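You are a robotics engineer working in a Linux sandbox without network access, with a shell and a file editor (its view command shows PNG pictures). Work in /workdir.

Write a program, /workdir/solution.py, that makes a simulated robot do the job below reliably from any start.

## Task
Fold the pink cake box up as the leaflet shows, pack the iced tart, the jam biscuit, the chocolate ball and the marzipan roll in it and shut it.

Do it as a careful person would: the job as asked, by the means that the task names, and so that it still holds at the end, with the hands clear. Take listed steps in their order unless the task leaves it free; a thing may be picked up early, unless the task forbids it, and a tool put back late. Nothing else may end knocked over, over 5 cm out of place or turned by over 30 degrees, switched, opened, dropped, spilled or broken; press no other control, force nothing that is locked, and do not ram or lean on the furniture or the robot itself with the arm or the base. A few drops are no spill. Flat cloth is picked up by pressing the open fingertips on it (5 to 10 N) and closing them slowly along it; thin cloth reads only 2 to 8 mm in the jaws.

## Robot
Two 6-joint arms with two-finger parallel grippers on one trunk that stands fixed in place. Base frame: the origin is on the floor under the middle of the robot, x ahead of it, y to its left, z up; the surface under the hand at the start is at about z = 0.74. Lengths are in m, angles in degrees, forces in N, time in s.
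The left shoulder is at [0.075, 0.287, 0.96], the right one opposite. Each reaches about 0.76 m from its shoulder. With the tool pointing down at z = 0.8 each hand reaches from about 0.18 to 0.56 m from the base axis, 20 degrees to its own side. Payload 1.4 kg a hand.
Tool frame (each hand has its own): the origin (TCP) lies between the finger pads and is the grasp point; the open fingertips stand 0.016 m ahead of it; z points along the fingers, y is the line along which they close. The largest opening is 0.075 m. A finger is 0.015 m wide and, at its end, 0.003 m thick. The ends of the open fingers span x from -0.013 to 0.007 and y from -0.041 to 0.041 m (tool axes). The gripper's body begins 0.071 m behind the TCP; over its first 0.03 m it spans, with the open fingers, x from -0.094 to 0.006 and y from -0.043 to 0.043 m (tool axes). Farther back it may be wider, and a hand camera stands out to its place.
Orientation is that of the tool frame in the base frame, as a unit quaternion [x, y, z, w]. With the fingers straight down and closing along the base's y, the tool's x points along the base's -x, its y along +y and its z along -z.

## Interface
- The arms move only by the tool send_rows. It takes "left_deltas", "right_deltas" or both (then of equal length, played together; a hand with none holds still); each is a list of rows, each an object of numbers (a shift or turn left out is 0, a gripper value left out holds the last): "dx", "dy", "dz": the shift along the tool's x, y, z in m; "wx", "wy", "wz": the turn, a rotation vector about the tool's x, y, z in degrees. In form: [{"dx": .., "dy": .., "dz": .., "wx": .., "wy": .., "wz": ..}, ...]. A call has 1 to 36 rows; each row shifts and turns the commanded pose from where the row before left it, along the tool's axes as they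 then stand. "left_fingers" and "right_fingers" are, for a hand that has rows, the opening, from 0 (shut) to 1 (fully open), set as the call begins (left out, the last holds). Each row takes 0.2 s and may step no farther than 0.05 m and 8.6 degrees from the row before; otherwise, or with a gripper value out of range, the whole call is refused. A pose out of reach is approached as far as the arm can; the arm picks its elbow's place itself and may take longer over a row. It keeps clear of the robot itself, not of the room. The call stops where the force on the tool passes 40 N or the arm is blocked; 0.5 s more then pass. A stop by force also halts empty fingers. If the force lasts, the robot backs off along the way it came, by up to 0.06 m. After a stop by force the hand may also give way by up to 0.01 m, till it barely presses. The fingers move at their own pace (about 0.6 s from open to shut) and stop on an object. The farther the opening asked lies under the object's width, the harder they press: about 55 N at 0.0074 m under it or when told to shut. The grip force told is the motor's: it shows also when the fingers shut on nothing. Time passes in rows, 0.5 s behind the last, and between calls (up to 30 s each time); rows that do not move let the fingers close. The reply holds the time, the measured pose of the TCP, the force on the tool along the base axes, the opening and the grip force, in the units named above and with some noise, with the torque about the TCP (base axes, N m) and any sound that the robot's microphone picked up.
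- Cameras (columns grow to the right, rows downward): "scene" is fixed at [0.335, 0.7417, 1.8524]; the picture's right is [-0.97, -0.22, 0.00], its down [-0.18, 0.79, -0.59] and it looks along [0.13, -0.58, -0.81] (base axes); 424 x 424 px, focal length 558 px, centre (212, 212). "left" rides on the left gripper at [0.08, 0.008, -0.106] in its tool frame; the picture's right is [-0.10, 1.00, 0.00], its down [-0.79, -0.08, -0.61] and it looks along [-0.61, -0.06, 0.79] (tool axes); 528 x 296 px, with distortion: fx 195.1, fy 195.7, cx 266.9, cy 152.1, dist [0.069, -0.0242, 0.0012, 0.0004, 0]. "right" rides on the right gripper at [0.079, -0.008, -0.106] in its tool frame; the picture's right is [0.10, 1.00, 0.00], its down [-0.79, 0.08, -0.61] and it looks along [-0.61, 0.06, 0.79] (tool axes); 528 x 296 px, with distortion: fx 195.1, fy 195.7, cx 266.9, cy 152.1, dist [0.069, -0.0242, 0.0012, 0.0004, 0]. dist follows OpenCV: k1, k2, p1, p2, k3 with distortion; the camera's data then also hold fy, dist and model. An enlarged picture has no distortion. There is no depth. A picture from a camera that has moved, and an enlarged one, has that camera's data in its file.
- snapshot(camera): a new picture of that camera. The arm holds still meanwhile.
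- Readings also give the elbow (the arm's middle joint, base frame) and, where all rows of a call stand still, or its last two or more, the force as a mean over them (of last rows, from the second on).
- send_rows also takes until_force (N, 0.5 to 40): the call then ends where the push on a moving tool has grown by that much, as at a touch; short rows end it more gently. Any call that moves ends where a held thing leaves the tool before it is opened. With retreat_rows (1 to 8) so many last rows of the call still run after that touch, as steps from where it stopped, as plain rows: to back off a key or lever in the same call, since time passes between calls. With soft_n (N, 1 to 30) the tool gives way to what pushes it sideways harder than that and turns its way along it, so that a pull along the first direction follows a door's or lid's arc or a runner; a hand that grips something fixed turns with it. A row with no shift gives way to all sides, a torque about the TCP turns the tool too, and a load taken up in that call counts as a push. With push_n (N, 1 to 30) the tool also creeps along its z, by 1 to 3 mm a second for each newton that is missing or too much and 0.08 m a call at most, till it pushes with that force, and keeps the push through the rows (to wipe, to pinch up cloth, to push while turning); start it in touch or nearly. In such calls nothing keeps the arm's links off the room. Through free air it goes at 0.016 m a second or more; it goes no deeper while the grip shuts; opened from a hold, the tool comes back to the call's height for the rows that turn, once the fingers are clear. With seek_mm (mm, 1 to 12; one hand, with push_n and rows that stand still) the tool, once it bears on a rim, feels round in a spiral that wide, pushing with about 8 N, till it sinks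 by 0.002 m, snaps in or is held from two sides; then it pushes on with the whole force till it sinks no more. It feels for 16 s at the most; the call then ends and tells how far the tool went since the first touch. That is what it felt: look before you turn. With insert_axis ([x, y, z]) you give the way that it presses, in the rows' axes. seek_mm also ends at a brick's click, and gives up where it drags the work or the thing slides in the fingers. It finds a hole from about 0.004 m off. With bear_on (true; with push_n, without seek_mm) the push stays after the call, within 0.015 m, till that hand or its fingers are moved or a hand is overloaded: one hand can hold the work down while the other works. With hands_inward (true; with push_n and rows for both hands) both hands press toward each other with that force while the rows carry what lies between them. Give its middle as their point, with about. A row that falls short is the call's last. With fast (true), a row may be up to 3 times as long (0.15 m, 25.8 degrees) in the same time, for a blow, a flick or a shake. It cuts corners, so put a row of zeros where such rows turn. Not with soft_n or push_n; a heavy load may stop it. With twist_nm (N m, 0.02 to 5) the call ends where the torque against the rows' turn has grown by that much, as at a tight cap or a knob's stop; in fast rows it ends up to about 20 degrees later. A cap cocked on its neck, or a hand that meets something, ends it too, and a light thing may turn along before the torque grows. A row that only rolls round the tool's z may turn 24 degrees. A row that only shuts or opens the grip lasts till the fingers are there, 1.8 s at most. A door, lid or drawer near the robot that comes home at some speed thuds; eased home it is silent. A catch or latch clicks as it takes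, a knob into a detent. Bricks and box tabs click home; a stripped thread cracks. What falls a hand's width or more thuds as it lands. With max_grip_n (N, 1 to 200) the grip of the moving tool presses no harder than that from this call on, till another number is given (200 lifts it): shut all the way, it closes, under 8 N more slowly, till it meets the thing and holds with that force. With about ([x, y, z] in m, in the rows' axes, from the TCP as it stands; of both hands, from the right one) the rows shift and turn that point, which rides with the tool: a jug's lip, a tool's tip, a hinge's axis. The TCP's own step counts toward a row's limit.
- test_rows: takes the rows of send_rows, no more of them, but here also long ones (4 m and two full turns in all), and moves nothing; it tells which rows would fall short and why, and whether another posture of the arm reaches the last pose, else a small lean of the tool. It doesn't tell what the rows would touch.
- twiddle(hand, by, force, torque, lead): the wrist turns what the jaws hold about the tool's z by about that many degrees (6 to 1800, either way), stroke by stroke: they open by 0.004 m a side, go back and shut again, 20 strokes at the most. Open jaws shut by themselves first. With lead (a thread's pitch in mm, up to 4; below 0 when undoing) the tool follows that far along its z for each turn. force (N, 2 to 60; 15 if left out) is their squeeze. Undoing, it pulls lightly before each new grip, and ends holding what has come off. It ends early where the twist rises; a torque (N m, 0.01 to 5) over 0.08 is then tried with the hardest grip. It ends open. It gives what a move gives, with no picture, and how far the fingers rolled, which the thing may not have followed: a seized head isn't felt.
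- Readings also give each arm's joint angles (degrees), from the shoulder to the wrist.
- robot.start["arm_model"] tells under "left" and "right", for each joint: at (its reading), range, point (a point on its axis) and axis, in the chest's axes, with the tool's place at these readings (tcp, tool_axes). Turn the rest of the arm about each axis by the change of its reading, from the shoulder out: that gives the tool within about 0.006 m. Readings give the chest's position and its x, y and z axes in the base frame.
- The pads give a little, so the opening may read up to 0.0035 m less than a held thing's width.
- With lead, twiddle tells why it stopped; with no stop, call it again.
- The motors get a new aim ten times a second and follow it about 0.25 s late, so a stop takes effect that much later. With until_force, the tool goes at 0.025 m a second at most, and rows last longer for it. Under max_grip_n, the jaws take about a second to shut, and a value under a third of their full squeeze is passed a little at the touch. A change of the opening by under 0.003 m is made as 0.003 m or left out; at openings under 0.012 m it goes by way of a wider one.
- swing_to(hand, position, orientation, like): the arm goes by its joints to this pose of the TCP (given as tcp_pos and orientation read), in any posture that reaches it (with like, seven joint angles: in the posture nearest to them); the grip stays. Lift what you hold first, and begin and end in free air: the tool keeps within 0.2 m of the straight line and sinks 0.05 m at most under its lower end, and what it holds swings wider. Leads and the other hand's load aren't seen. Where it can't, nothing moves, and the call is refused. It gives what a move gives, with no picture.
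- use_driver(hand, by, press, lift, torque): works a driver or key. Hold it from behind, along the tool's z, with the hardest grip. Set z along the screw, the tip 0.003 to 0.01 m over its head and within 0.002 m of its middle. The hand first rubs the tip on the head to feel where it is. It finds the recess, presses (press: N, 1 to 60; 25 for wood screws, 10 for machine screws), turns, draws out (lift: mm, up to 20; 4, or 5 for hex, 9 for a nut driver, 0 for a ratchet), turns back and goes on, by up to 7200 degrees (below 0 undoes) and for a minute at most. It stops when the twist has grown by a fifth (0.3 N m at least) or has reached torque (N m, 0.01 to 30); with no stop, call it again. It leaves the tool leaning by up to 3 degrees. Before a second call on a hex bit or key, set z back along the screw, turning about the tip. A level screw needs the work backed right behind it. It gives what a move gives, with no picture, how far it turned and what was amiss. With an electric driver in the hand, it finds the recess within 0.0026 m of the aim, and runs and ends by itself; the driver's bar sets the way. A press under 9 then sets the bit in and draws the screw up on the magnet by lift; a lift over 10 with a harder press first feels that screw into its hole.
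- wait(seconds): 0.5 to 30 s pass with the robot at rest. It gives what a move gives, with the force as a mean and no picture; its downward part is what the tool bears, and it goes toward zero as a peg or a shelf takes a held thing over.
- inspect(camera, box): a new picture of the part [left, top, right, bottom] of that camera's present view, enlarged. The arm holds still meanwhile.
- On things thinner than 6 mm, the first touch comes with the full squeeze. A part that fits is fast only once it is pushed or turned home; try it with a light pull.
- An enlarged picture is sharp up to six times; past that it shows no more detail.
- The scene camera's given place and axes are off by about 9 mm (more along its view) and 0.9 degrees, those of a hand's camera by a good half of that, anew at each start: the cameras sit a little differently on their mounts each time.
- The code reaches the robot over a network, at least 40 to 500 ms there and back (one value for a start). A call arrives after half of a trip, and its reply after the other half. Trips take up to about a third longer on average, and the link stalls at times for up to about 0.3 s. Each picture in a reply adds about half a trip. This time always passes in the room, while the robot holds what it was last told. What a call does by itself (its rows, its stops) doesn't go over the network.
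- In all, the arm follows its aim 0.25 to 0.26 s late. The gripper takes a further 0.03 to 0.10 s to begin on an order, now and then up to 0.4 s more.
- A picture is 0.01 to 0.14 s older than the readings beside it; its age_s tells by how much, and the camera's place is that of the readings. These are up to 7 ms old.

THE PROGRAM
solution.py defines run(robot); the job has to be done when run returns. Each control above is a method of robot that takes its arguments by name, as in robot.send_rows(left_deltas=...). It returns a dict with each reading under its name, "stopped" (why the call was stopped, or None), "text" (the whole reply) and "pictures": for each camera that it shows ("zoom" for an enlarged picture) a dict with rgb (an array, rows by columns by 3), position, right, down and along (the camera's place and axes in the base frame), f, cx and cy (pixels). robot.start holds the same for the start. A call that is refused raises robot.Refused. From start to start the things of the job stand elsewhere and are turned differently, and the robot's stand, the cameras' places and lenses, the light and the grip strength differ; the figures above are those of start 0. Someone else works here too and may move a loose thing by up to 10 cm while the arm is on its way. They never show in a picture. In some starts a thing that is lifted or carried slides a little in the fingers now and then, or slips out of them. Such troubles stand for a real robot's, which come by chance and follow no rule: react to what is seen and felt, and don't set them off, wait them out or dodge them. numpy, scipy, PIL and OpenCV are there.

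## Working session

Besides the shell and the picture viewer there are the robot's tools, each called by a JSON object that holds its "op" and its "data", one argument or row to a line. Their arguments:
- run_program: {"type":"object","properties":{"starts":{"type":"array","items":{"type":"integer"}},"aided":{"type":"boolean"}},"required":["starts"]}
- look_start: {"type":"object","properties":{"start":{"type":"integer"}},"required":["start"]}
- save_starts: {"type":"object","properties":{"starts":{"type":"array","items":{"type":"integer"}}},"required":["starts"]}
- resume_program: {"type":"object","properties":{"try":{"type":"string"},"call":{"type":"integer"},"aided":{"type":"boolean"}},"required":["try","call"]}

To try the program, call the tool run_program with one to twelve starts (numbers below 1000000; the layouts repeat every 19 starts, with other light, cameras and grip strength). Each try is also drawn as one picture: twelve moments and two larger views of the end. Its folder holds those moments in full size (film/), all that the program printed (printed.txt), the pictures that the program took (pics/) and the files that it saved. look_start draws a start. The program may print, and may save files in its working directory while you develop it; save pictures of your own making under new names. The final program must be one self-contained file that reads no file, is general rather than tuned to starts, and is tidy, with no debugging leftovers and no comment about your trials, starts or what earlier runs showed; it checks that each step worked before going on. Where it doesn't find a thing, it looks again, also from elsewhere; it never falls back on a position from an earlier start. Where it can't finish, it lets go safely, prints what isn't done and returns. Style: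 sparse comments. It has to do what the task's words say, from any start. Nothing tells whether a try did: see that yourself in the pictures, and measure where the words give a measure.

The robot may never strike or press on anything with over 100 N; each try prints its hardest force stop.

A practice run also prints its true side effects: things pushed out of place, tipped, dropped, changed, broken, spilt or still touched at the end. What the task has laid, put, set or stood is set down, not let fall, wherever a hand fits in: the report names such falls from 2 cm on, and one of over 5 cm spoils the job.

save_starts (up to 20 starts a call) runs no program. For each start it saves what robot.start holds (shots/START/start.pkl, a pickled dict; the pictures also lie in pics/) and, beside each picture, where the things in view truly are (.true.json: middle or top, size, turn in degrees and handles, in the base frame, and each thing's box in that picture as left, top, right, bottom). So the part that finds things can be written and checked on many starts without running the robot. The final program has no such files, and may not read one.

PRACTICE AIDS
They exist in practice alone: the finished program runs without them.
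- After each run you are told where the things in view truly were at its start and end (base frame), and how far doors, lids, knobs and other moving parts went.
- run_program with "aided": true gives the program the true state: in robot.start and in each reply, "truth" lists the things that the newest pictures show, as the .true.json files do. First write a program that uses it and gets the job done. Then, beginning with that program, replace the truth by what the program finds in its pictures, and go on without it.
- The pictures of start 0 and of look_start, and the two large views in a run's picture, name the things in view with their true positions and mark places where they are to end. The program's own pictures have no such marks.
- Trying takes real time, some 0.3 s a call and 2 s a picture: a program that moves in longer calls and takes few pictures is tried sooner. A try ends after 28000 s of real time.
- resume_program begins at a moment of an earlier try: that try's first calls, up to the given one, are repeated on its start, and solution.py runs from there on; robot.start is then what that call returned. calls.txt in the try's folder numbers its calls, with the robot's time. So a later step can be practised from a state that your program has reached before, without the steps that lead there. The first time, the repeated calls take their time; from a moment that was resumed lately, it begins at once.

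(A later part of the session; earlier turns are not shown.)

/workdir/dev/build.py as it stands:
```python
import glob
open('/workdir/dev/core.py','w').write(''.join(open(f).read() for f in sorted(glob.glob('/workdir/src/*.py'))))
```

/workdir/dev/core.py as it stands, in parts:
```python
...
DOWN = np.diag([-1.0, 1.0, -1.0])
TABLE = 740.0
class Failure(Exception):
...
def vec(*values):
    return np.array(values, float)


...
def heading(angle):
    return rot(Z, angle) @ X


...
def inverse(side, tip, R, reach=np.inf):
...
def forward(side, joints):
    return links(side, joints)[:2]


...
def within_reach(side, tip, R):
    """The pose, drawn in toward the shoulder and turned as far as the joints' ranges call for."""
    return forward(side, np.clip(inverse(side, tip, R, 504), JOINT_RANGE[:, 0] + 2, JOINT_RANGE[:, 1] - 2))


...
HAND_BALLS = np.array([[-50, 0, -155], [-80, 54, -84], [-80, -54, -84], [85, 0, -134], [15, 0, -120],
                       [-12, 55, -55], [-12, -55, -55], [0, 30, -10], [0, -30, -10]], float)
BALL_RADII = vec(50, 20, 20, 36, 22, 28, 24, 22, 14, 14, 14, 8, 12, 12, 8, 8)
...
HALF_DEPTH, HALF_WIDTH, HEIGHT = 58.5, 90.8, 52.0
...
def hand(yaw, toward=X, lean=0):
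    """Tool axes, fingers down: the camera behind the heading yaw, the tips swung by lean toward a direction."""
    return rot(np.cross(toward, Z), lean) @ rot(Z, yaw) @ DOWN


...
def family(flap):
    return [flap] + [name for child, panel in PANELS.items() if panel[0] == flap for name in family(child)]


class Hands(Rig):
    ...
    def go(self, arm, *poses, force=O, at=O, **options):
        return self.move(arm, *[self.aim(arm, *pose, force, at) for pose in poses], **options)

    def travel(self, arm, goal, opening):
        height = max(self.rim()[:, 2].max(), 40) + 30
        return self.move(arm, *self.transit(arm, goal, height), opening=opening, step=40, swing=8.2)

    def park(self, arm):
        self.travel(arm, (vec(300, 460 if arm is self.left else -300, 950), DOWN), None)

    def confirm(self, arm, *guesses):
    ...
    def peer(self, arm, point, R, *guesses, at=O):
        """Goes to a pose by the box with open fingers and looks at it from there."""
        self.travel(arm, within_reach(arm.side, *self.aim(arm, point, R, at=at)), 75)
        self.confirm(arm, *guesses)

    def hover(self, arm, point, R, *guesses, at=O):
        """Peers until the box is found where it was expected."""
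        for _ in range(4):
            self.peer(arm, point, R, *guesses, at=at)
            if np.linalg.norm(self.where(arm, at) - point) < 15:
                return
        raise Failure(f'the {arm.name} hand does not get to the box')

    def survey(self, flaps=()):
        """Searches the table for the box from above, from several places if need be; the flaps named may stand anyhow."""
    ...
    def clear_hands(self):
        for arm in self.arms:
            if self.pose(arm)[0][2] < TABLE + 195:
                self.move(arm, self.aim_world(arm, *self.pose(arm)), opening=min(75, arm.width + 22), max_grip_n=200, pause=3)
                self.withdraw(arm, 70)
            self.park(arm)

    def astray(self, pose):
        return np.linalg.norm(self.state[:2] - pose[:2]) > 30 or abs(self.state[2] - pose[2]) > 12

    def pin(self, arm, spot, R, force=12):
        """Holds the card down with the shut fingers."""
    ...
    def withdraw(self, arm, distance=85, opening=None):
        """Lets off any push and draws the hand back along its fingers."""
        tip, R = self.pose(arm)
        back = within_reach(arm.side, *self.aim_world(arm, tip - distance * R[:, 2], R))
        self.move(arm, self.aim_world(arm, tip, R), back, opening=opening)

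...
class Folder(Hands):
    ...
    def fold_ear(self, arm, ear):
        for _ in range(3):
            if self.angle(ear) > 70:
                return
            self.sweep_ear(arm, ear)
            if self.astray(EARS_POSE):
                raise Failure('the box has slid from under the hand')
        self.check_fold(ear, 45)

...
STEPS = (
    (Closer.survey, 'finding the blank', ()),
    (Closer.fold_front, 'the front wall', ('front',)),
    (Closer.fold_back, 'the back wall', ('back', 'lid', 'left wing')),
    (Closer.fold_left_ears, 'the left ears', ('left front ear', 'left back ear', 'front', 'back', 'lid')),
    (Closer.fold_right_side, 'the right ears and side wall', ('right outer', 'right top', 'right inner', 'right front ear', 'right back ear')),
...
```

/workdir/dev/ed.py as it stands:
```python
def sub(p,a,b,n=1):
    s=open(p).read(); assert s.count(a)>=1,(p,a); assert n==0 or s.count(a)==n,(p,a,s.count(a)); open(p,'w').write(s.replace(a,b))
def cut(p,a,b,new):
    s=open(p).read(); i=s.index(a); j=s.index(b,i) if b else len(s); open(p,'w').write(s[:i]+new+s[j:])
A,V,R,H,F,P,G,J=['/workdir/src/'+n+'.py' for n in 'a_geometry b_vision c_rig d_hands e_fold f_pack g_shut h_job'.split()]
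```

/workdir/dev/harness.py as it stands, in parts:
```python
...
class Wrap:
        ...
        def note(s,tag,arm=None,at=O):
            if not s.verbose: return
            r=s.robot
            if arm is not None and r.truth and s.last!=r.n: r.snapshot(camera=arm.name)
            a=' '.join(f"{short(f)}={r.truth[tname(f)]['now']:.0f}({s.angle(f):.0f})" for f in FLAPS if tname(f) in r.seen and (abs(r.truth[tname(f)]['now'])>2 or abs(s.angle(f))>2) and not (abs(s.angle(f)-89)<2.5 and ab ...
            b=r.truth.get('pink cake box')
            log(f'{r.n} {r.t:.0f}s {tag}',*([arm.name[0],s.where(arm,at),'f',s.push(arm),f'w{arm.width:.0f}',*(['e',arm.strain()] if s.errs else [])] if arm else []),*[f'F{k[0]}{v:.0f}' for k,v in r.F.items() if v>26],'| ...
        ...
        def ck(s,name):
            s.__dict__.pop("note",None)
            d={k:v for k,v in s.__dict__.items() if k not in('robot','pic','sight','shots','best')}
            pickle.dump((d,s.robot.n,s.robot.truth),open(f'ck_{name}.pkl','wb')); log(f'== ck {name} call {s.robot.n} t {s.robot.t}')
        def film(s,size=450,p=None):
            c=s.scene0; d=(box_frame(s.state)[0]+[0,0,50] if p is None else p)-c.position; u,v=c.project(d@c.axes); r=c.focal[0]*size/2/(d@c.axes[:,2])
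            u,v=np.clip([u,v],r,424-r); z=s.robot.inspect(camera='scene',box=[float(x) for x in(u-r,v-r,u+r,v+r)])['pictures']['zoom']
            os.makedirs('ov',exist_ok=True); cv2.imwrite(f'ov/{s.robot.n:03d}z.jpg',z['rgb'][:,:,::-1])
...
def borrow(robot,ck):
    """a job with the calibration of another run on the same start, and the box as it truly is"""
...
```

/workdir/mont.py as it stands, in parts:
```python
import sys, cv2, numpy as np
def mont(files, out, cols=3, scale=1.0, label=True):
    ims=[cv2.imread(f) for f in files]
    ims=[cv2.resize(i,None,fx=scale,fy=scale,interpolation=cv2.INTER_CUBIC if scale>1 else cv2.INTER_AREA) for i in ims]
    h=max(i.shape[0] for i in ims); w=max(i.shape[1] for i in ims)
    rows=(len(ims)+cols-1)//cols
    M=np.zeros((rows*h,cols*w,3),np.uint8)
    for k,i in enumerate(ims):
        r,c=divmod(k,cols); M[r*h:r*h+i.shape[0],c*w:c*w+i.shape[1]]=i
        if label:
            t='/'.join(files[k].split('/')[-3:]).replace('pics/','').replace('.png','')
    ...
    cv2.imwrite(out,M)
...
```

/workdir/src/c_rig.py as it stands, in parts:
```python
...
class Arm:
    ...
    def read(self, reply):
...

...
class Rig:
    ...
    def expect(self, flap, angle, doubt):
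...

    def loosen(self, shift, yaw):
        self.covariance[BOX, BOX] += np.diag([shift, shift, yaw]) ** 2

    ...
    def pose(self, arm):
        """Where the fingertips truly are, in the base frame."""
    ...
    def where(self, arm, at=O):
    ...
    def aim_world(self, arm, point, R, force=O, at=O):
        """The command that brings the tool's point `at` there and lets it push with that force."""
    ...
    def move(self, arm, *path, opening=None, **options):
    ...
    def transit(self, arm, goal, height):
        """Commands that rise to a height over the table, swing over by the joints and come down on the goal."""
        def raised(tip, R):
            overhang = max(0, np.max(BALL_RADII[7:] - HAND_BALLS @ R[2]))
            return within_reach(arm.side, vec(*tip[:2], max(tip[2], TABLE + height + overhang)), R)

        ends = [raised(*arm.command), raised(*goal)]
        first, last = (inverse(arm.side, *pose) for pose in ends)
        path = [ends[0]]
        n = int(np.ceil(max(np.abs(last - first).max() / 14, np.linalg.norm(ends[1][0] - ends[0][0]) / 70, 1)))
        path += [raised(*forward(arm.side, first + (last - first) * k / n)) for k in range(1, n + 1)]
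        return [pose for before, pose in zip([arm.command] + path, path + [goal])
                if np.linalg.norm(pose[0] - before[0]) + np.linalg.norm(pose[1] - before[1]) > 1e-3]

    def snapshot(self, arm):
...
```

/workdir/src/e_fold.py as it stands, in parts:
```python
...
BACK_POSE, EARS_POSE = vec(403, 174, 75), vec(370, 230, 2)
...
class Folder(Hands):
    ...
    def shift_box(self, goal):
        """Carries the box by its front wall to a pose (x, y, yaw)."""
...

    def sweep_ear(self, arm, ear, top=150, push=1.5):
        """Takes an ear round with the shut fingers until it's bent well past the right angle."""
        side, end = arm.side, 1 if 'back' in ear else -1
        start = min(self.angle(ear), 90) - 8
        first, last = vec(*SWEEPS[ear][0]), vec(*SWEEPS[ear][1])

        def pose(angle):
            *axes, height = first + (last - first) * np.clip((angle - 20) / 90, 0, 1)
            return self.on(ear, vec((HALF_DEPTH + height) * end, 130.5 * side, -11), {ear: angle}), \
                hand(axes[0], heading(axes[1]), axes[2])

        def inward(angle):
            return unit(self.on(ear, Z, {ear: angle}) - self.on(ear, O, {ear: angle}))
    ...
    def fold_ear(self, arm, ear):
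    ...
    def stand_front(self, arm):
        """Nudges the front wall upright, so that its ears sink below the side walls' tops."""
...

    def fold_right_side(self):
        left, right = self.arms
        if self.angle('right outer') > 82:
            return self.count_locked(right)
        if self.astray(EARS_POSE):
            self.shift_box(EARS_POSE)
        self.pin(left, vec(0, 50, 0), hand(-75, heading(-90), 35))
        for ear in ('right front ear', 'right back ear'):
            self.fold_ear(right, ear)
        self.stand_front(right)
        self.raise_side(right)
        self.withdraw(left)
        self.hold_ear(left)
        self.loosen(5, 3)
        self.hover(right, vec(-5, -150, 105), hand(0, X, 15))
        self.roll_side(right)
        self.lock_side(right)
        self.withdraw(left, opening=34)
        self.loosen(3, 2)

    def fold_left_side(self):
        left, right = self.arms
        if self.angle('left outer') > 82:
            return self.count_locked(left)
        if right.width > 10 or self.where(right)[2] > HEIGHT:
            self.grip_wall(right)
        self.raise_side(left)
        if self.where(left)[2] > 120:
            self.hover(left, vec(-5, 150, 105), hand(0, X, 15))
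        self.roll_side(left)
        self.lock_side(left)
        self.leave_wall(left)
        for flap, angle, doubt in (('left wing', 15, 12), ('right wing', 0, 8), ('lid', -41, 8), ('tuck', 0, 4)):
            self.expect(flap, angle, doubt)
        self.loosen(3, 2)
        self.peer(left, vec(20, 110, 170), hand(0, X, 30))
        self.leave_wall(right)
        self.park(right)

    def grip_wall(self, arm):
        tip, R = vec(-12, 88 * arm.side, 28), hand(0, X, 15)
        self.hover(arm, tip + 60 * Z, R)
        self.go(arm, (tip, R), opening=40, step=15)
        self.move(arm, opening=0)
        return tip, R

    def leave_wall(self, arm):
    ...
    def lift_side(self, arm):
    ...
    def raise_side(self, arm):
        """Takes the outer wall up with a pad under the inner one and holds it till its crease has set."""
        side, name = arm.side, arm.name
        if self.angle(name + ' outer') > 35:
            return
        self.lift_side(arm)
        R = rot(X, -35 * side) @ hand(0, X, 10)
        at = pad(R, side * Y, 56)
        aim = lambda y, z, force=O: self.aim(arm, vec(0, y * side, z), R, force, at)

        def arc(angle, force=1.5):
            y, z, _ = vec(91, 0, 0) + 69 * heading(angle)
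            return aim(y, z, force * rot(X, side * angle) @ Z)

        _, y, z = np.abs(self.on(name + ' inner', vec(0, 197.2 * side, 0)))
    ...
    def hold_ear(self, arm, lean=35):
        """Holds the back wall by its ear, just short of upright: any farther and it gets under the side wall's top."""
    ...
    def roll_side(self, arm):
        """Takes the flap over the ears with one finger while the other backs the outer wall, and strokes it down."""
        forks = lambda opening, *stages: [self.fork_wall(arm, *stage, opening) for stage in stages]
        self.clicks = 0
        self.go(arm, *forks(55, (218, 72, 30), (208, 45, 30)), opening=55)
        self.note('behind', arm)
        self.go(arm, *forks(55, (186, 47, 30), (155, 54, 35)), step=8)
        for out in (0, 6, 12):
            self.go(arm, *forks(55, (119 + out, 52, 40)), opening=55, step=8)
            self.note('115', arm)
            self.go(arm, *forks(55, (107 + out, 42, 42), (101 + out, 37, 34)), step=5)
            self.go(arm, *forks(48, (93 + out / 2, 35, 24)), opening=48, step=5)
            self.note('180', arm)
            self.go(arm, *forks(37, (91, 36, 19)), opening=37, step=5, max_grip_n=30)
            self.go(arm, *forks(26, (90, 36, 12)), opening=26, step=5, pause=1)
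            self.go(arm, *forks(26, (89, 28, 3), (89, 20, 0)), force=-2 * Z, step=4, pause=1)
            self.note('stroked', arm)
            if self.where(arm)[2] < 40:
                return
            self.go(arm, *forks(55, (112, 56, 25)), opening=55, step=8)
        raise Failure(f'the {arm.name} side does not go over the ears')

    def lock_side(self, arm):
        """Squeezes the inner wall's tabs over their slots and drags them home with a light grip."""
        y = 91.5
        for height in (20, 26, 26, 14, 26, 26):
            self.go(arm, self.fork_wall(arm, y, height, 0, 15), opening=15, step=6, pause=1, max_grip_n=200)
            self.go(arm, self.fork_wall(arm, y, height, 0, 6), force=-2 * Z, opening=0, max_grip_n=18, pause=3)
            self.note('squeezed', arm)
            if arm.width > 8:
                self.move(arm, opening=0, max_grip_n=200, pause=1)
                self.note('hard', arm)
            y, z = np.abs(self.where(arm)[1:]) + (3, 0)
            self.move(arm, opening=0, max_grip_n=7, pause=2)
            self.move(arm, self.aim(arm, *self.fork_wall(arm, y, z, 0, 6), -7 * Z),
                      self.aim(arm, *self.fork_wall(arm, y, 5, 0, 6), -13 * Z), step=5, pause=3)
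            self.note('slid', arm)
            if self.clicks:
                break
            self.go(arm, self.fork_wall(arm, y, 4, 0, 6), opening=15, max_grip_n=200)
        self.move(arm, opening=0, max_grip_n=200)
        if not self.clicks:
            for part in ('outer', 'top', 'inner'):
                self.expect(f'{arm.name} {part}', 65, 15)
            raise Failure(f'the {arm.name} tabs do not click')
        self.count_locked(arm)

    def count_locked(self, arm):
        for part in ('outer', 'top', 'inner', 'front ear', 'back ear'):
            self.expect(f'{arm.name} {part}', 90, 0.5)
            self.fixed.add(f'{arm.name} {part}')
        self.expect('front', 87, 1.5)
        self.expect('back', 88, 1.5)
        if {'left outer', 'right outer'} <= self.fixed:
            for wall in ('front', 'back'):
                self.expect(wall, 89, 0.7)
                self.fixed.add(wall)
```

```bash
cd /workdir && for d in 086_start5025 086_start3039 086_start2019 085_start15; do echo $d; sed -n '/stood/,/ck fold_right_side/p' runs/$d/log.txt | sed -E 's/(lid|lw|rw|l[fb]e|l[oti])=[-0-9]*\([-0-9]*\) //g; s/\([-0-9]*\)//g' | grep -v -e ' down r' -e against -e lifted -e before -e under -e touch -e look| tr -s ' ' | cut -c1-150 | tail -17; done
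```

```text
086_start5025
219 387s rest r [ -4.8 -217.7 66.8] f [ 0. 0. -0.] w75 | front=86 back=60 rt=-0 ri=-0 rfe=82 | [378 232 4] [370 231 3]
230 410s rest r [ -4.1 -213. 69.9] f [ 0. 0. -0.] w75 | front=86 back=60 rt=-0 ri=-0 rfe=82 | [378 235 4] [369 231 4]
241 434s rest r [ -6. -216.9 68.5] f [ 0. 0. -0.] w75 | front=86 back=60 ro=0 rt=35 ri=5 rfe=82 | [378 235 4] [369 231 4]
247 444s up r [ 5.3 -73.9 75.6] f [-0.5 0.6 -0.2] w56 | front=83 ro=75 rt=57 ri=11 rfe=87 rbe=86 | [378 235 4] [369 231 4]
250 453s rest r [ 4. -189.2 80.7] f [-0. 0. -0.] w56 | front=83 back=60 ro=41 rt=35 ri=6 | [378 235 4] [364 218 4]
259 467s ear gripped l [43.1 89.3 39.3] f [ 0.1 -0.1 -1.2] w1 | back=60 ro=41 rt=35 ri=6 | [379 235 4] [372 239 3]
262 474s ear down l [27.9 90.6 31.6] f [ 2.3 0. -4. ] w1 | back=86 ro=41 rt=35 ri=6 | [385 235 7] tilt2 [372 239 3]
266 480s behind r [ -11.2 -181.5 58.4] f [-0.4 -0.9 0.9] w48 | back=86 ro=41 rt=35 ri=5 | [386 235 7] tilt2 [374 231 7]
268 484s 115 r [ -9. -94.3 72.3] f [ 0. -0.1 0.3] w48 | ro=70 rt=46 ri=8 rfe=86 | [372 244 -2] tilt2 [374 231 7]
270 486s 180 r [ -4.6 -65.1 52. ] f [ 0.2 0.1 -1.2] w48 | ro=83 rt=72 ri=14 rfe=88 | [371 245 -2] tilt2 [374 231 7]
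272 488s narrow r [ -4.8 -68.3 50. ] f [ 0.4 0.5 -1.7] w37 | ro=83 rt=80 ri=14 rfe=88 | [371 245 -2] tilt2 [374 231 7]
275 492s stroked r [-11.4 -76.8 19.7] f [ 1. 0.7 -3.9] w27 | back=86 ro=89 rt=92 ri=74 rfe=90 | [368 245 -1] tilt1 [374 231 7]
 # 276 ['stopped in row 3 (right hand): the held thing left the tool; the commanded pose is now the measured one'] 'stopped in row 3 (right hand): the
278 496s squeezed r [ -4.8 -87.9 20.1] f [-1.8 -1.5 0.1] w6 | ro=90 rt=77 ri=103 rfe=90 | [372 233 3] tilt1 [374 231 7]
 # 280 ['heard: click, click']
281 501s slid r [ -2.9 -87.9 13.8] f [ -0.5 1.1 -14. ] w7 | ro=90 rt=89 ri=92 rfe=90 | [373 232 4] [374 231 7]
== ck fold_right_side call 283 t 504.0
086_start3039
294 511s stood r [-70.5 -47.5 34.4] f [ 2.8 1.2 -0.5] w0 | front=92 back=58 rfe=81 rbe=88 | [384 221 3] [373 231 3]
307 539s rest r [ -2. -215.4 66.7] f [0. 0. 0.] w75 | front=86 back=58 rt=-0 ri=-0 rfe=81 | [384 222 3] [372 231 3]
318 562s rest r [ 0.4 -215.6 71.5] f [ 0. -0. 0.] w75 | front=86 back=59 rt=-0 ri=-0 rfe=81 | [385 225 4] [372 231 3]
329 585s rest r [ -0.3 -215.9 69.5] f [ 0. 0. -0.] w75 | front=86 back=59 rt=25 ri=6 rfe=81 | [385 226 4] [371 231 3]
335 595s up r [ 1.3 -74.4 76.1] f [ 0.3 1.6 -0.7] w56 | front=82 back=59 ro=89 rt=34 ri=9 rfe=89 rbe=94 | [385 226 4] [371 231 3]
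338 604s rest r [ 3.4 -203.4 82.3] f [-0. -0. 0.] w56 | front=82 back=59 ro=48 rt=25 ri=6 | [385 226 4] [371 231 3]
345 614s ear gripped l [45. 91.9 37.1] f [ 0.2 -0.3 -0.5] w1 | back=59 ro=48 rt=25 ri=6 | [385 226 4] [374 231 3]
348 621s ear down l [35.8 93.9 32. ] f [ 2.6 -0.3 -3.6] w1 | back=86 ro=48 rt=25 ri=6 | [394 229 4] tilt2 [374 231 3]
352 627s behind r [ -7.2 -178.5 61.6] f [0.1 0. 0. ] w48 | back=86 ro=44 rt=23 ri=6 | [395 229 4] tilt2 [381 232 3]
354 630s 115 r [ -6.9 -94.7 75.5] f [ 1. 2.3 -1.4] w48 | ro=82 rt=31 ri=8 rfe=88 | [393 230 3] tilt2 [381 232 3]
356 633s 180 r [ -5.5 -68.8 53.6] f [ 0.8 1.9 -2.8] w48 | ro=90 rt=63 ri=18 rfe=94 | [393 230 3] tilt2 [381 232 3]
358 634s narrow r [ -5. -68.9 52.9] f [ 0.9 1.6 -3.1] w37 | ro=90 rt=68 ri=18 rfe=94 | [393 231 3] tilt2 [381 232 3]
361 639s stroked r [-14.9 -84. 21.3] f [ 0.4 -0. -3.1] w28 | ro=89 rt=88 ri=75 rfe=89 | [391 231 3] tilt2 [381 232 3]
364 643s squeezed r [-12.8 -87.7 21.1] f [ 0.2 -0.5 -2.2] w6 | ro=90 rt=73 ri=107 rfe=90 | [392 228 4] tilt2 [381 232 3]
 # 366 ['heard: click, click']
367 648s slid r [-13.4 -88.3 -0.4] f [ -0.2 -0.2 -11.7] w6 | ro=90 rt=89 ri=92 rfe=90 | [391 228 5] tilt1 [381 232 3]
== ck fold_right_side call 369 t 651.1
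086_start2019
217 364s stood r [-68.4 -47.5 34. ] f [2.4 0.3 0.1] w0 | front=92 back=59 rfe=83 rbe=91 | [357 233 3] [368 230 2]
229 390s rest r [ -2.6 -215.2 68.8] f [0. 0. 0.] w75 | front=87 back=59 rt=35 ri=4 rfe=83 | [357 233 3] [366 230 2]
235 400s up r [ 3.3 -75.5 74.5] f [-0.4 0.7 -0.2] w56 | front=84 back=59 ro=74 rt=61 ri=10 rbe=91 | [357 233 3] [366 230 2]
238 409s rest r [ -1.1 -205.7 80.9] f [-0. -0. 0.] w56 | front=84 back=59 ro=40 rt=36 ri=5 | [357 233 3] [366 231 2]
245 419s ear gripped l [45.8 88.2 37. ] f [ 0.2 0. -0.3] w1 | back=59 ro=40 rt=36 ri=5 | [358 231 3] [369 230 2]
248 427s ear down l [29.2 88.9 28.6] f [ 2.1 -0.1 -3.9] w1 | ro=40 rt=36 ri=5 | [361 231 4] tilt2 [369 230 2]
252 433s behind r [ -6.2 -182.8 57.7] f [ 0.2 0.4 -0.1] w48 | back=87 ro=40 rt=36 ri=5 | [362 231 4] tilt2 [371 227 3]
254 436s 115 r [ -6.2 -97.1 69.1] f [0.2 0.7 0.1] w48 | ro=72 rt=46 ri=6 rfe=86 | [352 238 -2] tilt2 [371 227 3]
256 439s 180 r [ -2.1 -67.1 51.8] f [ 0.2 0.5 -1.7] w48 | ro=89 rt=69 ri=12 | [351 239 -3] tilt2 [371 227 3]
258 440s narrow r [ -2.1 -68.9 49.8] f [-0.1 0.3 -1.6] w37 | ro=87 rt=78 ri=13 | [351 239 -3] tilt2 [371 227 3]
261 444s stroked r [ -7.3 -76.5 18.6] f [ 0. -0.5 -1.8] w26 | ro=89 rt=100 ri=59 | [349 238 -2] tilt1 [371 227 3]
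264 446s squeezed r [ -1.4 -82.6 18.7] f [-0.1 -0.6 -1.7] w6 | ro=90 rt=74 ri=106 | [352 234 1] tilt1 [371 227 3]
 # 266 ['heard: click, click']
267 452s slid r [ -4.2 -82.8 0.7] f [ 0.4 0.3 -12.7] w6 | ro=90 rt=88 ri=92 | [352 234 1] [371 227 3]
== ck fold_right_side call 269 t 455.1
085_start15
258 503s stood r [-65.6 -48.4 35. ] f [ 2.1 0.8 -0.3] w0 | front=92 back=60 rfe=83 rbe=89 | [375 230 3] [373 231 2]
271 535s rest r [ -2.9 -215.8 66.7] f [-0. 0. 0.] w75 | front=86 back=60 rt=32 ri=3 rfe=83 | [376 231 3] [373 231 2]
277 547s up r [ 2.6 -75.9 73.2] f [-0.4 -0. -0.1] w56 | front=84 ro=80 rt=50 ri=8 rfe=88 rbe=89 | [376 231 3] [373 231 2]
280 557s rest r [ 0.9 -202.5 81.4] f [ 0. 0. -0.] w56 | front=84 back=60 ro=45 rt=33 ri=4 | [376 231 3] [372 231 2]
287 569s ear gripped l [42.1 88.4 35.7] f [ 0.2 -0.1 0.1] w1 | back=60 ro=44 rt=33 ri=4 | [375 231 3] [375 230 2]
290 577s ear down l [30.1 89.1 27.9] f [ 1.6 -0.1 -2.7] w1 | back=85 ro=44 rt=33 ri=4 | [381 230 5] tilt1 [375 230 2]
294 584s behind r [ -7. -181.3 58.4] f [ 0. -0.2 0.3] w48 | back=85 ro=44 rt=33 ri=4 | [382 230 5] tilt2 [377 229 4]
296 589s 115 r [ -5.9 -96.2 70.5] f [ 0.3 0.7 -0.3] w48 | ro=78 rt=41 ri=6 rfe=87 | [380 231 4] tilt2 [377 229 4]
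298 592s 180 r [ -4.2 -68.9 49. ] f [ 0.3 0.8 -1.2] w48 | ro=90 rt=68 ri=13 rfe=92 | [380 232 4] tilt2 [377 229 4]
300 594s narrow r [ -4.2 -69.5 47.7] f [ 0.5 0.5 -1.6] w37 | ro=91 rt=75 ri=13 rfe=92 | [380 232 4] tilt2 [377 229 4]
303 599s stroked r [ -8.7 -76.8 21.1] f [-0.4 -0.7 -1.9] w26 | ro=90 rt=101 ri=47 rfe=90 | [378 234 4] tilt1 [377 229 4]
306 603s squeezed r [ -5.2 -84.1 20.1] f [ 0.3 -0.2 -2.5] w14 | ro=90 rt=95 ri=69 rfe=90 | [380 231 5] tilt1 [377 229 4]
308 604s hard r [ -4.8 -83. 20.4] f [ 0.2 -0.3 -2.4] w11 | ro=90 rt=82 ri=86 rfe=90 | [380 232 6] tilt1 [377 229 4]
 # 310 ['heard: click, click']
311 611s slid r [ -8.3 -84.3 -2.3] f [ 0.2 0.6 -12. ] w6 | ro=90 rt=91 ri=90 rfe=90 | [380 234 5] tilt1 [377 229 4]
== ck fold_right_side call 313 t 614.6
```

```bash
cd /workdir && grep -h "click" runs/08[56]_*/log.txt runs/091*/log.txt | sed -E 's/ *# [0-9]+ //' | sort | uniq -c; python3 - <<'E'
import sys; sys.path.insert(0,'dev')
from ed import *
cut(F,"    def fold_right_side(self):","    def grip_wall(self, arm):",'''    def fold_right_side(self):
        left, right = self.arms
        if self.astray(EARS_POSE):
            self.shift_box(EARS_POSE)
        self.pin(left, vec(0, 50, 0), hand(-75, heading(-90), 35))
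        for ear in ('right front ear', 'right back ear'):
            self.fold_ear(right, ear)
        self.raise_side(right)
        self.stand_front(right)
        self.withdraw(left)
        self.hold_ear(left)
        self.loosen(5, 3)
        self.hover(right, vec(-5, -150, 105), hand(0, X, 15))
        self.roll_side(right)
        self.lock_side(right)
        self.withdraw(left, opening=34)
        self.loosen(3, 2)

    def fold_left_side(self):
        left, right = self.arms
        if 'left outer' in self.fixed:
            return
        if right.width > 10 or self.where(right)[2] > HEIGHT:
            self.grip_wall(right)
        self.raise_side(left)
        if self.where(left)[2] > 120:
            self.hover(left, vec(-5, 150, 105), hand(0, X, 15))
        self.roll_side(left)
        self.lock_side(left)
        self.leave_wall(left)
        for flap, angle, doubt in (('left wing', 15, 12), ('right wing', 0, 8), ('lid', -41, 8), ('tuck', 0, 4)):
            self.expect(flap, angle, doubt)
        self.loosen(3, 2)
        self.peer(left, vec(20, 110, 170), hand(0, X, 30))
        self.leave_wall(right)
        self.park(right)

''')
sub(F,"""        if self.angle(name + ' outer') > 35:
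            return
        self.lift_side(arm)
""","""        if self.angle(name + ' outer') > 35 or name + ' front ear' in self.fixed:
            return
        self.lift_side(arm)
        self.clicks = 0
""")
sub(F,"""        self.clicks = 0
        self.go(arm, *forks(55, (218""","""        self.fix(f'{arm.name} front ear', f'{arm.name} back ear')
        for part in ('outer', 'top', 'inner'):
            self.expect(f'{arm.name} {part}', 70, 15)
        self.go(arm, *forks(55, (218""")
cut(F,"        if not self.clicks:\n            for part in","\0" if False else "        self.expect('front', 87, 1.5)",'''        if not self.clicks:
            raise Failure(f'the {arm.name} tabs do not click')
        self.fix(*family(arm.name + ' outer'))
''')
s=open(F).read(); i=s.index("        self.expect('front', 87, 1.5)")
s=s[:i]+'''        self.expect('front', 87, 1.5)
        self.expect('back', 88, 1.5)
        if {'left outer', 'right outer'} <= self.fixed:
            self.fix('front', 'back')
'''
open(F,'w').write(s)
sub(R,"""    def loosen(self, shift, yaw):""","""    def fix(self, *flaps):
        for flap in flaps:
            self.expect(flap, 89.5, 0.6)
            self.fixed.add(flap)

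    def loosen(self, shift, yaw):""")
sub(F,"    def sweep_ear(self, arm, ear, top=150, push=1.5):","    def sweep_ear(self, arm, ear, push=1.5):")
sub(F,"        start = min(self.angle(ear), 90) - 8\n","        start, top = min(self.angle(ear), 90) - 8, 156 if ear == 'right front ear' else 150\n")
E
tail -32 src/e_fold.py; python3 dev/build.py
cat > solution.py <<'E'
import sys; sys.path.insert(0,'/workdir/dev')
from harness import *
@guard
def run(robot):
    g=borrow(robot,'/workdir/runs/091_start25023/ck_fold_left_ears.pkl'); g.step='x'
    g.fix('right front ear','right back ear'); g.expect('front',86,3); g.clicks=0
    for part in ('outer','top','inner'): g.expect('right '+part,70,15)
    g.clear_hands(); g.survey(STEPS[4][2]); g.park(g.left); g.film()
    g.fold_right_side(); g.ck('fold_right_side'); g.fold_left_side(); g.film()
E
```

```text
      1 RETRY 322 Failure('the right tabs do not click') ['fold_right_side', 'lock_side']
     47 ['heard: click, click']
            self.note('stroked', arm)
            if self.where(arm)[2] < 40:
                return
            self.go(arm, *forks(55, (112, 56, 25)), opening=55, step=8)
        raise Failure(f'the {arm.name} side does not go over the ears')

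    def lock_side(self, arm):
        """Squeezes the inner wall's tabs over their slots and drags them home with a light grip."""
        y = 91.5
        for height in (20, 26, 26, 14, 26, 26):
            self.go(arm, self.fork_wall(arm, y, height, 0, 15), opening=15, step=6, pause=1, max_grip_n=200)
            self.go(arm, self.fork_wall(arm, y, height, 0, 6), force=-2 * Z, opening=0, max_grip_n=18, pause=3)
            self.note('squeezed', arm)
            if arm.width > 8:
                self.move(arm, opening=0, max_grip_n=200, pause=1)
                self.note('hard', arm)
            y, z = np.abs(self.where(arm)[1:]) + (3, 0)
            self.move(arm, opening=0, max_grip_n=7, pause=2)
            self.move(arm, self.aim(arm, *self.fork_wall(arm, y, z, 0, 6), -7 * Z),
                      self.aim(arm, *self.fork_wall(arm, y, 5, 0, 6), -13 * Z), step=5, pause=3)
            self.note('slid', arm)
            if self.clicks:
                break
            self.go(arm, self.fork_wall(arm, y, 4, 0, 6), opening=15, max_grip_n=200)
        self.move(arm, opening=0, max_grip_n=200)
        if not self.clicks:
            raise Failure(f'the {arm.name} tabs do not click')
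        self.fix(*family(arm.name + ' outer'))
        self.expect('front', 87, 1.5)
        self.expect('back', 88, 1.5)
        if {'left outer', 'right outer'} <= self.fixed:
            self.fix('front', 'back')
```

{"op": "resume_program", "data": {
  "try": "090_start25023",
  "call": 244,
  "aided": true
}}

```text
start 25023: the program ran to its end; ended at 481 s after 24 calls; force stops 0; side effects: none; picture: runs/093_start25023/film.png
truly, at the start (base frame, m): pink cake box middle [0.407, 0.15, 0.741], turned -84.0 degrees; iced tart middle [0.486, -0.153, 0.756], turned -41.0 degrees; pink cake box inside top [0.411, 0.15, 0.742], turned -84.0 degrees; jam biscuit middle [0.558, -0.216, 0.756], turned -41.0 degrees; chocolate ball middle [0.407, -0.244, 0.759], turned -41.0 degrees; marzipan roll middle [0.48, -0.307, 0.756], turned -35.0 degrees; cake sheet middle [0.483, -0.23, 0.744], turned -41.0 degrees; pink cake box front wall middle [0.323, 0.141, 0.741], turned to 0.0 degrees (shut 90.0, open 0.0); pink cake box right front ear middle [0.337, 0.028, 0.741], turned to -0.0 degrees (shut 90.0, open 0.0); pink cake box right inner wall middle [0.426, -0.022, 0.741], turned to 0.0 degrees (shut 90.0, open 0.0); pink cake box right wall top middle [0.423, 0.005, 0.741], turned to 0.0 degrees (shut 90.0, open 0.0); pink cake box left front ear middle [0.312, 0.254, 0.741], turned to -0.0 degrees (shut 90.0, open 0.0); pink cake box right outer wall middle [0.42, 0.034, 0.741], turned to -0.0 degrees (shut 90.0, open 0.0); pink cake box left outer wall middle [0.394, 0.266, 0.741], turned to -0.0 degrees (shut 90.0, open 0.0); pink cake box left wall top middle [0.391, 0.294, 0.741], turned to 0.0 degrees (shut 90.0, open 0.0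); pink cake box back wall middle [0.491, 0.159, 0.741], turned to -0.0 degrees (shut 90.0, open 0.0)
truly, at the end (base frame, m): pink cake box middle [0.329, 0.19, 0.741], turned -94.0 degrees; iced tart middle [0.486, -0.153, 0.756], turned -41.0 degrees; pink cake box inside top [0.333, 0.189, 0.742], turned -94.0 degrees; jam biscuit middle [0.558, -0.216, 0.756], turned -41.0 degrees; chocolate ball middle [0.407, -0.244, 0.759], turned -41.0 degrees; marzipan roll middle [0.48, -0.307, 0.756], turned -35.0 degrees; pink cake box right wall top middle [0.323, 0.101, 0.793], turned to 86.3 degrees (shut 90.0, open 0.0); pink cake box right lid wing middle [0.425, 0.081, 0.834], turned to 0.2 degrees (shut 90.0, open 0.0); pink cake box right outer wall middle [0.323, 0.099, 0.767], turned to 89.5 degrees (shut 90.0, open 0.0); pink cake box right inner wall middle [0.323, 0.104, 0.768], turned to 92.9 degrees (shut 90.0, open 0.0); pink cake box right front ear middle [0.289, 0.103, 0.767], turned to 89.5 degrees (shut 90.0, open 0.0); pink cake box lid middle [0.43, 0.183, 0.832], turned to -45.5 degrees (shut 90.0, open 0.0); pink cake box left lid wing middle [0.431, 0.281, 0.842], turned to 34.8 degrees (shut 90.0, open 0.0); pink cake box back wall middle [0.388, 0.186, 0.767], turned to 88.8 degrees (shut 90.0, open 0.0); pink cake box front wall middle [0.269, 0.194, 0.767], turned to 87.1 degrees (shut 90.0, open 0.0); pink cake box left front ear middle [0.301, 0.282, 0.767], turned to 84.8 degrees (shut 90.0, open 0.0)
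truly, parts that move: pink cake box front wall turns from 90 (shut) to 0 (open) degrees: 0 at the start, 0 to 87.1 on the way, 87.1 at the end; pink cake box right front ear turns from 90 (shut) to 0 (open) degrees: -0 at the start, -0 to 89.5 on the way, 89.5 at the end; pink cake box right inner wall turns from 90 (shut) to 0 (open) degrees: 0 at the start, 0 to 104.3 on the way, 92.9 at the end; pink cake box right wall top turns from 90 (shut) to 0 (open) degrees: 0 at the start, 0 to 87.9 on the way, 86.3 at the end; pink cake box left front ear turns from 90 (shut) to 0 (open) degrees: -0 at the start, -0 to 85.1 on the way, 84.8 at the end; pink cake box right outer wall turns from 90 (shut) to 0 (open) degrees: -0 at the start, -0 to 89.6 on the way, 89.5 at the end; pink cake box left outer wall turns from 90 (shut) to 0 (open) degrees: -0 at the start, -0 to 0.9 on the way, 0.1 at the end; pink cake box left wall top turns from 90 (shut) to 0 (open) degrees: 0 at the start, 0 to 0 on the way, 0 at the end
```

```bash
cd /workdir && cut -c1-230 runs/093_start25023/log.txt; ls runs/093_start25023/ov;  python3 mont.py m.png 3 1 runs/093_start25023/ov/*.jpg
```

```text
  # 8 ['heard: click, click']
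  # 10 ['right hand out of reach, approached as far as the arm can: row 4 (row 4: joint 4 at its end (1 is at the shoulder); short by 0.008 m and 0.0 degrees)']
  # 11 ['stopped in row 8 (left hand): the arm was blocked (arm near the other arm); the commanded pose is now the measured one'] 'stopped in row 8 (left hand): the arm was blocked (arm near
14 468s found l [ 29.9 110.  210.2] f [ 0.1  0.2 -0.2] w75 | front=87(85) lid=-46(-45) lw=35(34) ro=90(92) rt=86(45) ri=93(65) | [329 190  -4]  [328 193  -2]
  # 17 ['left hand out of reach, approached as far as the arm can: row 10 (row 10: the arm would meet the other arm; short by 0.018 m and 6.0 degrees)']
  look#18 l ok=True shift 0 n322 sp0.003 bare0.00 su3 0.1s rt=86(45) ri=93(64)
  # 19 ['left hand out of reach, approached as far as the arm can: row 1 (row 1: the arm would meet the other arm; short by 0.018 m and 6.0 degrees)']
  look#20 l ok=True shift 0 n316 sp0.003 bare0.00 su0 0.1s rt=86(45) ri=93(63)
  # 21 ['left hand out of reach, approached as far as the arm can: row 1 (row 1: the arm would meet the other arm; short by 0.018 m and 6.0 degrees)']
  look#22 l ok=True shift 0 n325 sp0.003 bare0.00 su0 0.1s rt=86(45) ri=93(62)
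  # 23 ['left hand out of reach, approached as far as the arm can: row 1 (row 1: the arm would meet the other arm; short by 0.018 m and 6.0 degrees)']
  look#24 l ok=True shift 0 n329 sp0.003 bare0.00 su0 0.1s rt=86(45) ri=93(61)
Traceback (most recent call last):
  File "/workdir/dev/harness.py", line 86, in run
    try: f(robot)
         ~^^^^^^^
  File "solution.py", line 9, in run
    g.fold_right_side(); g.ck('fold_right_side'); g.fold_left_side(); g.film()
    ~~~~~~~~~~~~~~~~~^^
  File "/workdir/dev/core.py", line 1211, in fold_right_side
    self.shift_box(EARS_POSE)
    ~~~~~~~~~~~~~~^^^^^^^^^^^
  File "/workdir/dev/core.py", line 1075, in shift_box
    self.hover(arm, grip[0] + 50 * Z, grip[1])
    ~~~~~~~~~~^^^^^^^^^^^^^^^^^^^^^^^^^^^^^^^^
  File "/workdir/dev/core.py", line 905, in hover
    raise Failure(f'the {arm.name} hand does not get to the box')
core.Failure: the left hand does not get to the box

016z.jpg
018.jpg
018.pkl
020.jpg
020.pkl
022.jpg
022.pkl
024.jpg
024.pkl
```

View /workdir/m.png

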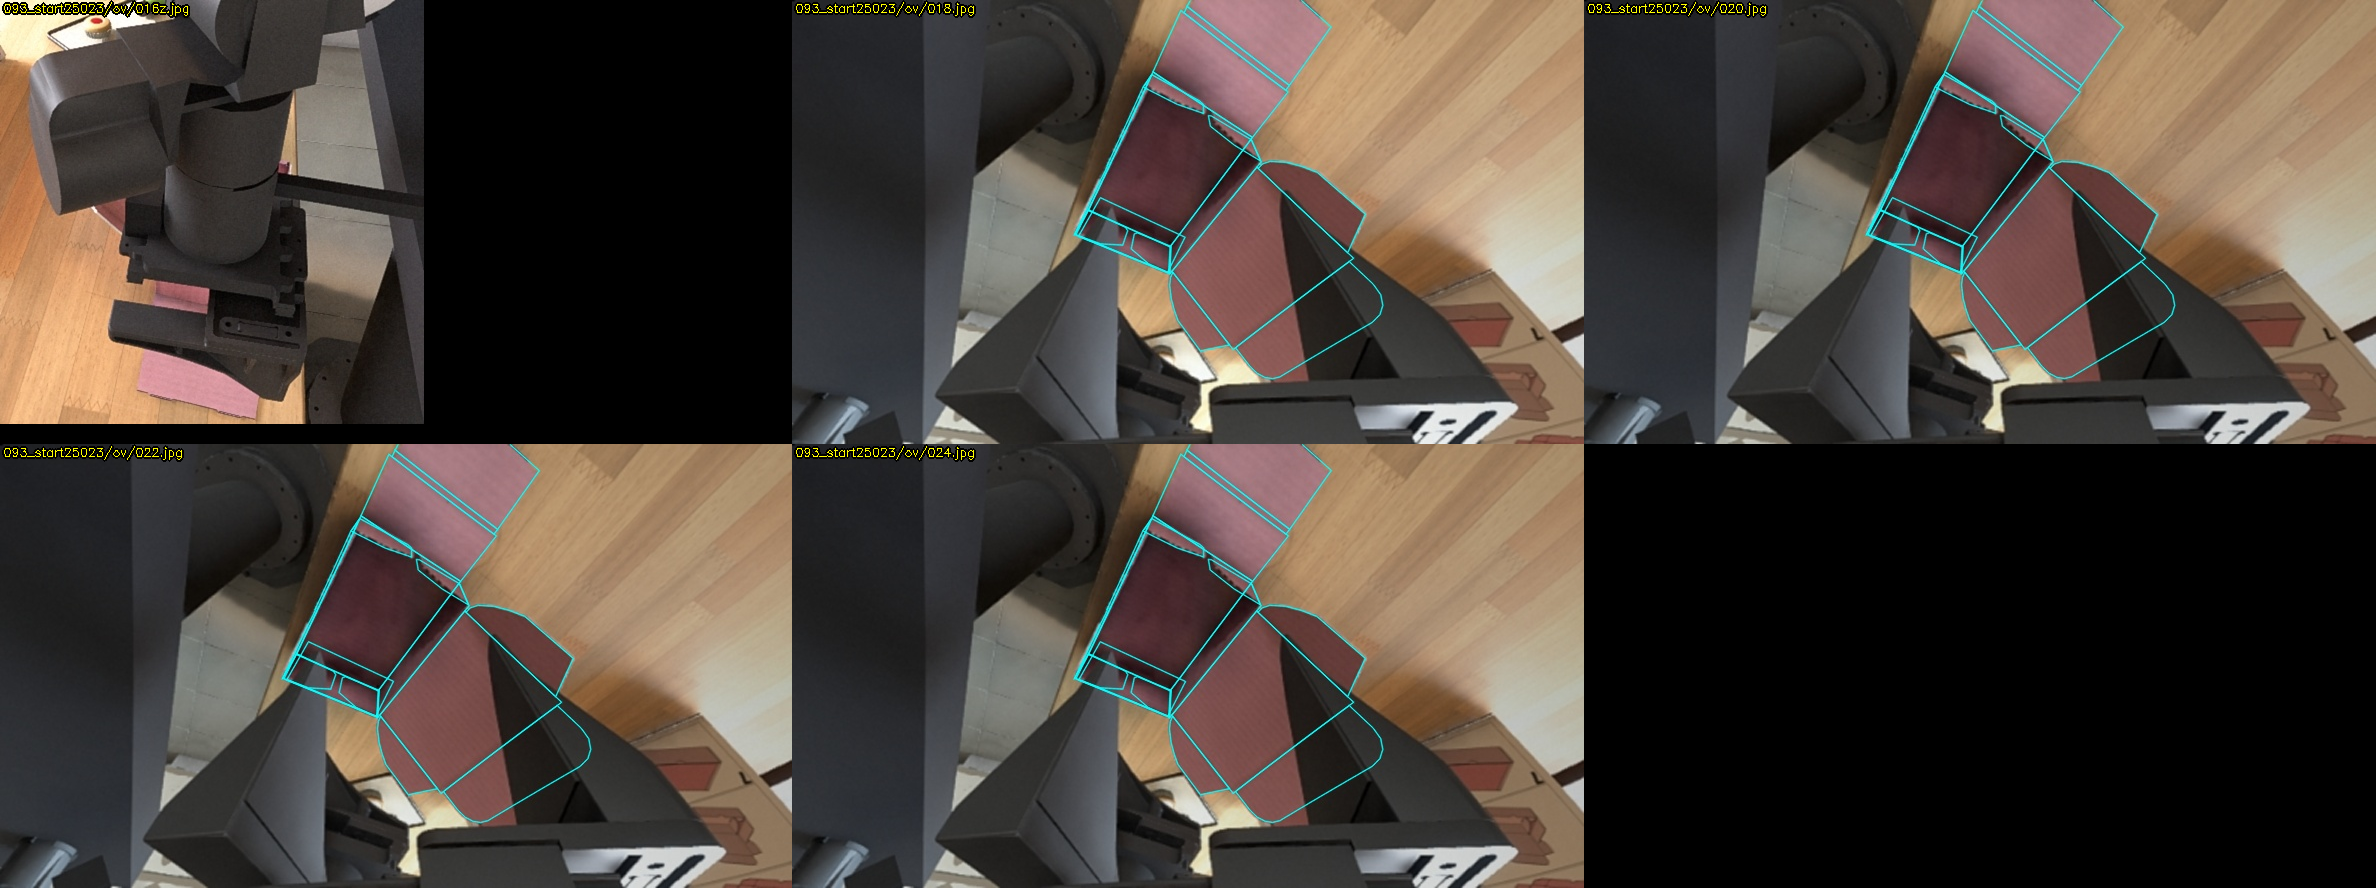

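```bash
cd /workdir && python3 - <<'E'
import sys; sys.path.insert(0,'dev')
from ed import *
cut(R,"        def raised(tip, R):","        return [pose for before, pose in zip",'''        def raised(tip, R, share=1):
            overhang = max(0, np.max(BALL_RADII[7:] - HAND_BALLS @ R[2]))
            return within_reach(arm.side, tip + share * max(0, TABLE + height + overhang - tip[2]) * Z, R)

        def rise(tip, R):
            count = 1 + int(np.linalg.norm(raised(tip, R)[0] - tip) / 40)
            return [raised(tip, R, (k + 1) / count) for k in range(count)]

        up, down = rise(*arm.command), rise(*goal)[::-1]
        first, last = inverse(arm.side, *up[-1]), inverse(arm.side, *down[0])
        n = int(np.ceil(max(np.abs(last - first).max() / 14, np.linalg.norm(down[0][0] - up[-1][0]) / 70, 1)))
        path = up + [raised(*forward(arm.side, first + (last - first) * k / n)) for k in range(1, n)] + down
''')
sub(H,"""        self.travel(arm, (vec(300, 460 if arm is self.left else -300, 950), DOWN), None)
""","""        for _ in range(3):
            if self.travel(arm, (vec(300, 460 if arm is self.left else -300, 950), DOWN), None):
                return
""")
E
python3 dev/build.py; sed -n '/def transit/,/def snapshot/p' src/c_rig.py
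cat > solution.py <<'E'
import sys; sys.path.insert(0,'/workdir/dev')
from harness import *
@guard
def run(robot):
    g=borrow(robot,'/workdir/runs/091_start25023/ck_fold_left_ears.pkl'); g.step='x'
    g.fix('right front ear','right back ear'); g.expect('front',86,3); g.clicks=0
    for part in ('outer','top','inner'): g.expect('right '+part,70,15)
    for arm in g.arms:
        g.move(arm, g.aim_world(arm, *g.pose(arm)), opening=min(75, arm.width + 22), max_grip_n=200, pause=3); g.note('open',arm)
        g.withdraw(arm, 70); g.note('back',arm)
        g.park(arm); g.robot.snapshot(camera='scene'); g.note('park',arm)
    g.survey(STEPS[4][2]); g.park(g.left)
    g.fold_right_side(); g.ck('fold_right_side'); g.fold_left_side(); g.film()
E
```

```text
    def transit(self, arm, goal, height):
        """Commands that rise to a height over the table, swing over by the joints and come down on the goal."""
        def raised(tip, R, share=1):
            overhang = max(0, np.max(BALL_RADII[7:] - HAND_BALLS @ R[2]))
            return within_reach(arm.side, tip + share * max(0, TABLE + height + overhang - tip[2]) * Z, R)

        def rise(tip, R):
            count = 1 + int(np.linalg.norm(raised(tip, R)[0] - tip) / 40)
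            return [raised(tip, R, (k + 1) / count) for k in range(count)]

        up, down = rise(*arm.command), rise(*goal)[::-1]
        first, last = inverse(arm.side, *up[-1]), inverse(arm.side, *down[0])
        n = int(np.ceil(max(np.abs(last - first).max() / 14, np.linalg.norm(down[0][0] - up[-1][0]) / 70, 1)))
        path = up + [raised(*forward(arm.side, first + (last - first) * k / n)) for k in range(1, n)] + down
        return [pose for before, pose in zip([arm.command] + path, path + [goal])
                if np.linalg.norm(pose[0] - before[0]) + np.linalg.norm(pose[1] - before[1]) > 1e-3]

    def snapshot(self, arm):
```

{"op": "resume_program", "data": {
  "try": "090_start25023",
  "call": 244,
  "aided": true
}}

```text
start 25023: the program ran to its end; ended at 676 s after 160 calls; force stops 0; side effects: none; picture: runs/094_start25023/film.png
truly, at the start (base frame, m): pink cake box middle [0.407, 0.15, 0.741], turned -84.0 degrees; iced tart middle [0.486, -0.153, 0.756], turned -41.0 degrees; pink cake box inside top [0.411, 0.15, 0.742], turned -84.0 degrees; jam biscuit middle [0.558, -0.216, 0.756], turned -41.0 degrees; chocolate ball middle [0.407, -0.244, 0.759], turned -41.0 degrees; marzipan roll middle [0.48, -0.307, 0.756], turned -35.0 degrees; cake sheet middle [0.483, -0.23, 0.744], turned -41.0 degrees; pink cake box front wall middle [0.323, 0.141, 0.741], turned to 0.0 degrees (shut 90.0, open 0.0); pink cake box right front ear middle [0.337, 0.028, 0.741], turned to -0.0 degrees (shut 90.0, open 0.0); pink cake box right inner wall middle [0.426, -0.022, 0.741], turned to 0.0 degrees (shut 90.0, open 0.0); pink cake box right wall top middle [0.423, 0.005, 0.741], turned to 0.0 degrees (shut 90.0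, open 0.0); pink cake box left front ear middle [0.312, 0.254, 0.741], turned to -0.0 degrees (shut 90.0, open 0.0); pink cake box right outer wall middle [0.42, 0.034, 0.741], turned to -0.0 degrees (shut 90.0, open 0.0); pink cake box left outer wall middle [0.394, 0.266, 0.741], turned to -0.0 degrees (shut 90.0, open 0.0); pink cake box left wall top middle [0.391, 0.294, 0.741], turned to 0.0 degrees (shut 90.0, open 0.0); pink cake box back wall middle [0.491, 0.159, 0.741], turned to -0.0 degrees (shut 90.0, open 0.0)
truly, at the end (base frame, m): pink cake box middle [0.389, 0.216, 0.741], turned -85.0 degrees; iced tart middle [0.486, -0.153, 0.756], turned -41.0 degrees; pink cake box inside top [0.393, 0.216, 0.742], turned -85.0 degrees; jam biscuit middle [0.558, -0.216, 0.756], turned -41.0 degrees; chocolate ball middle [0.407, -0.244, 0.759], turned -41.0 degrees; marzipan roll middle [0.48, -0.307, 0.756], turned -35.0 degrees; pink cake box left lid wing middle [0.481, 0.323, 0.838], turned to 28.7 degrees (shut 90.0, open 0.0); pink cake box left wall top middle [0.382, 0.305, 0.793], turned to 90.7 degrees (shut 90.0, open 0.0); pink cake box left outer wall middle [0.382, 0.307, 0.767], turned to 89.5 degrees (shut 90.0, open 0.0); pink cake box lid middle [0.493, 0.224, 0.829], turned to -49.6 degrees (shut 90.0, open 0.0); pink cake box tuck flap middle [0.554, 0.229, 0.88], turned to 0.4 degrees (shut 90.0, open 0.0); pink cake box back wall middle [0.448, 0.221, 0.767], turned to 88.8 degrees (shut 90.0, open 0.0); pink cake box front wall middle [0.33, 0.211, 0.767], turned to 89.1 degrees (shut 90.0, open 0.0); pink cake box right wall top middle [0.396, 0.128, 0.793], turned to 87.8 degrees (shut 90.0, open 0.0); pink cake box right inner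 wall middle [0.396, 0.131, 0.768], turned to 91.4 degrees (shut 90.0, open 0.0); pink cake box right lid wing middle [0.502, 0.123, 0.831], turned to 0.2 degrees (shut 90.0, open 0.0)
truly, parts that move: pink cake box front wall turns from 90 (shut) to 0 (open) degrees: 0 at the start, 0 to 91.5 on the way, 89.1 at the end; pink cake box right front ear turns from 90 (shut) to 0 (open) degrees: -0 at the start, -0 to 89.8 on the way, 89.5 at the end; pink cake box right inner wall turns from 90 (shut) to 0 (open) degrees: 0 at the start, 0 to 104.3 on the way, 91.4 at the end; pink cake box right wall top turns from 90 (shut) to 0 (open) degrees: 0 at the start, 0 to 89.4 on the way, 87.8 at the end; pink cake box left front ear turns from 90 (shut) to 0 (open) degrees: -0 at the start, -0 to 90 on the way, 89.5 at the end; pink cake box right outer wall turns from 90 (shut) to 0 (open) degrees: -0 at the start, -0 to 90.3 on the way, 89.5 at the end; pink cake box left outer wall turns from 90 (shut) to 0 (open) degrees: -0 at the start, -0.2 to 90.5 on the way, 89.5 at the end; pink cake box left wall top turns from 90 (shut) to 0 (open) degrees: 0 at the start, 0 to 101.8 on the way, 90.7 at the end
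```

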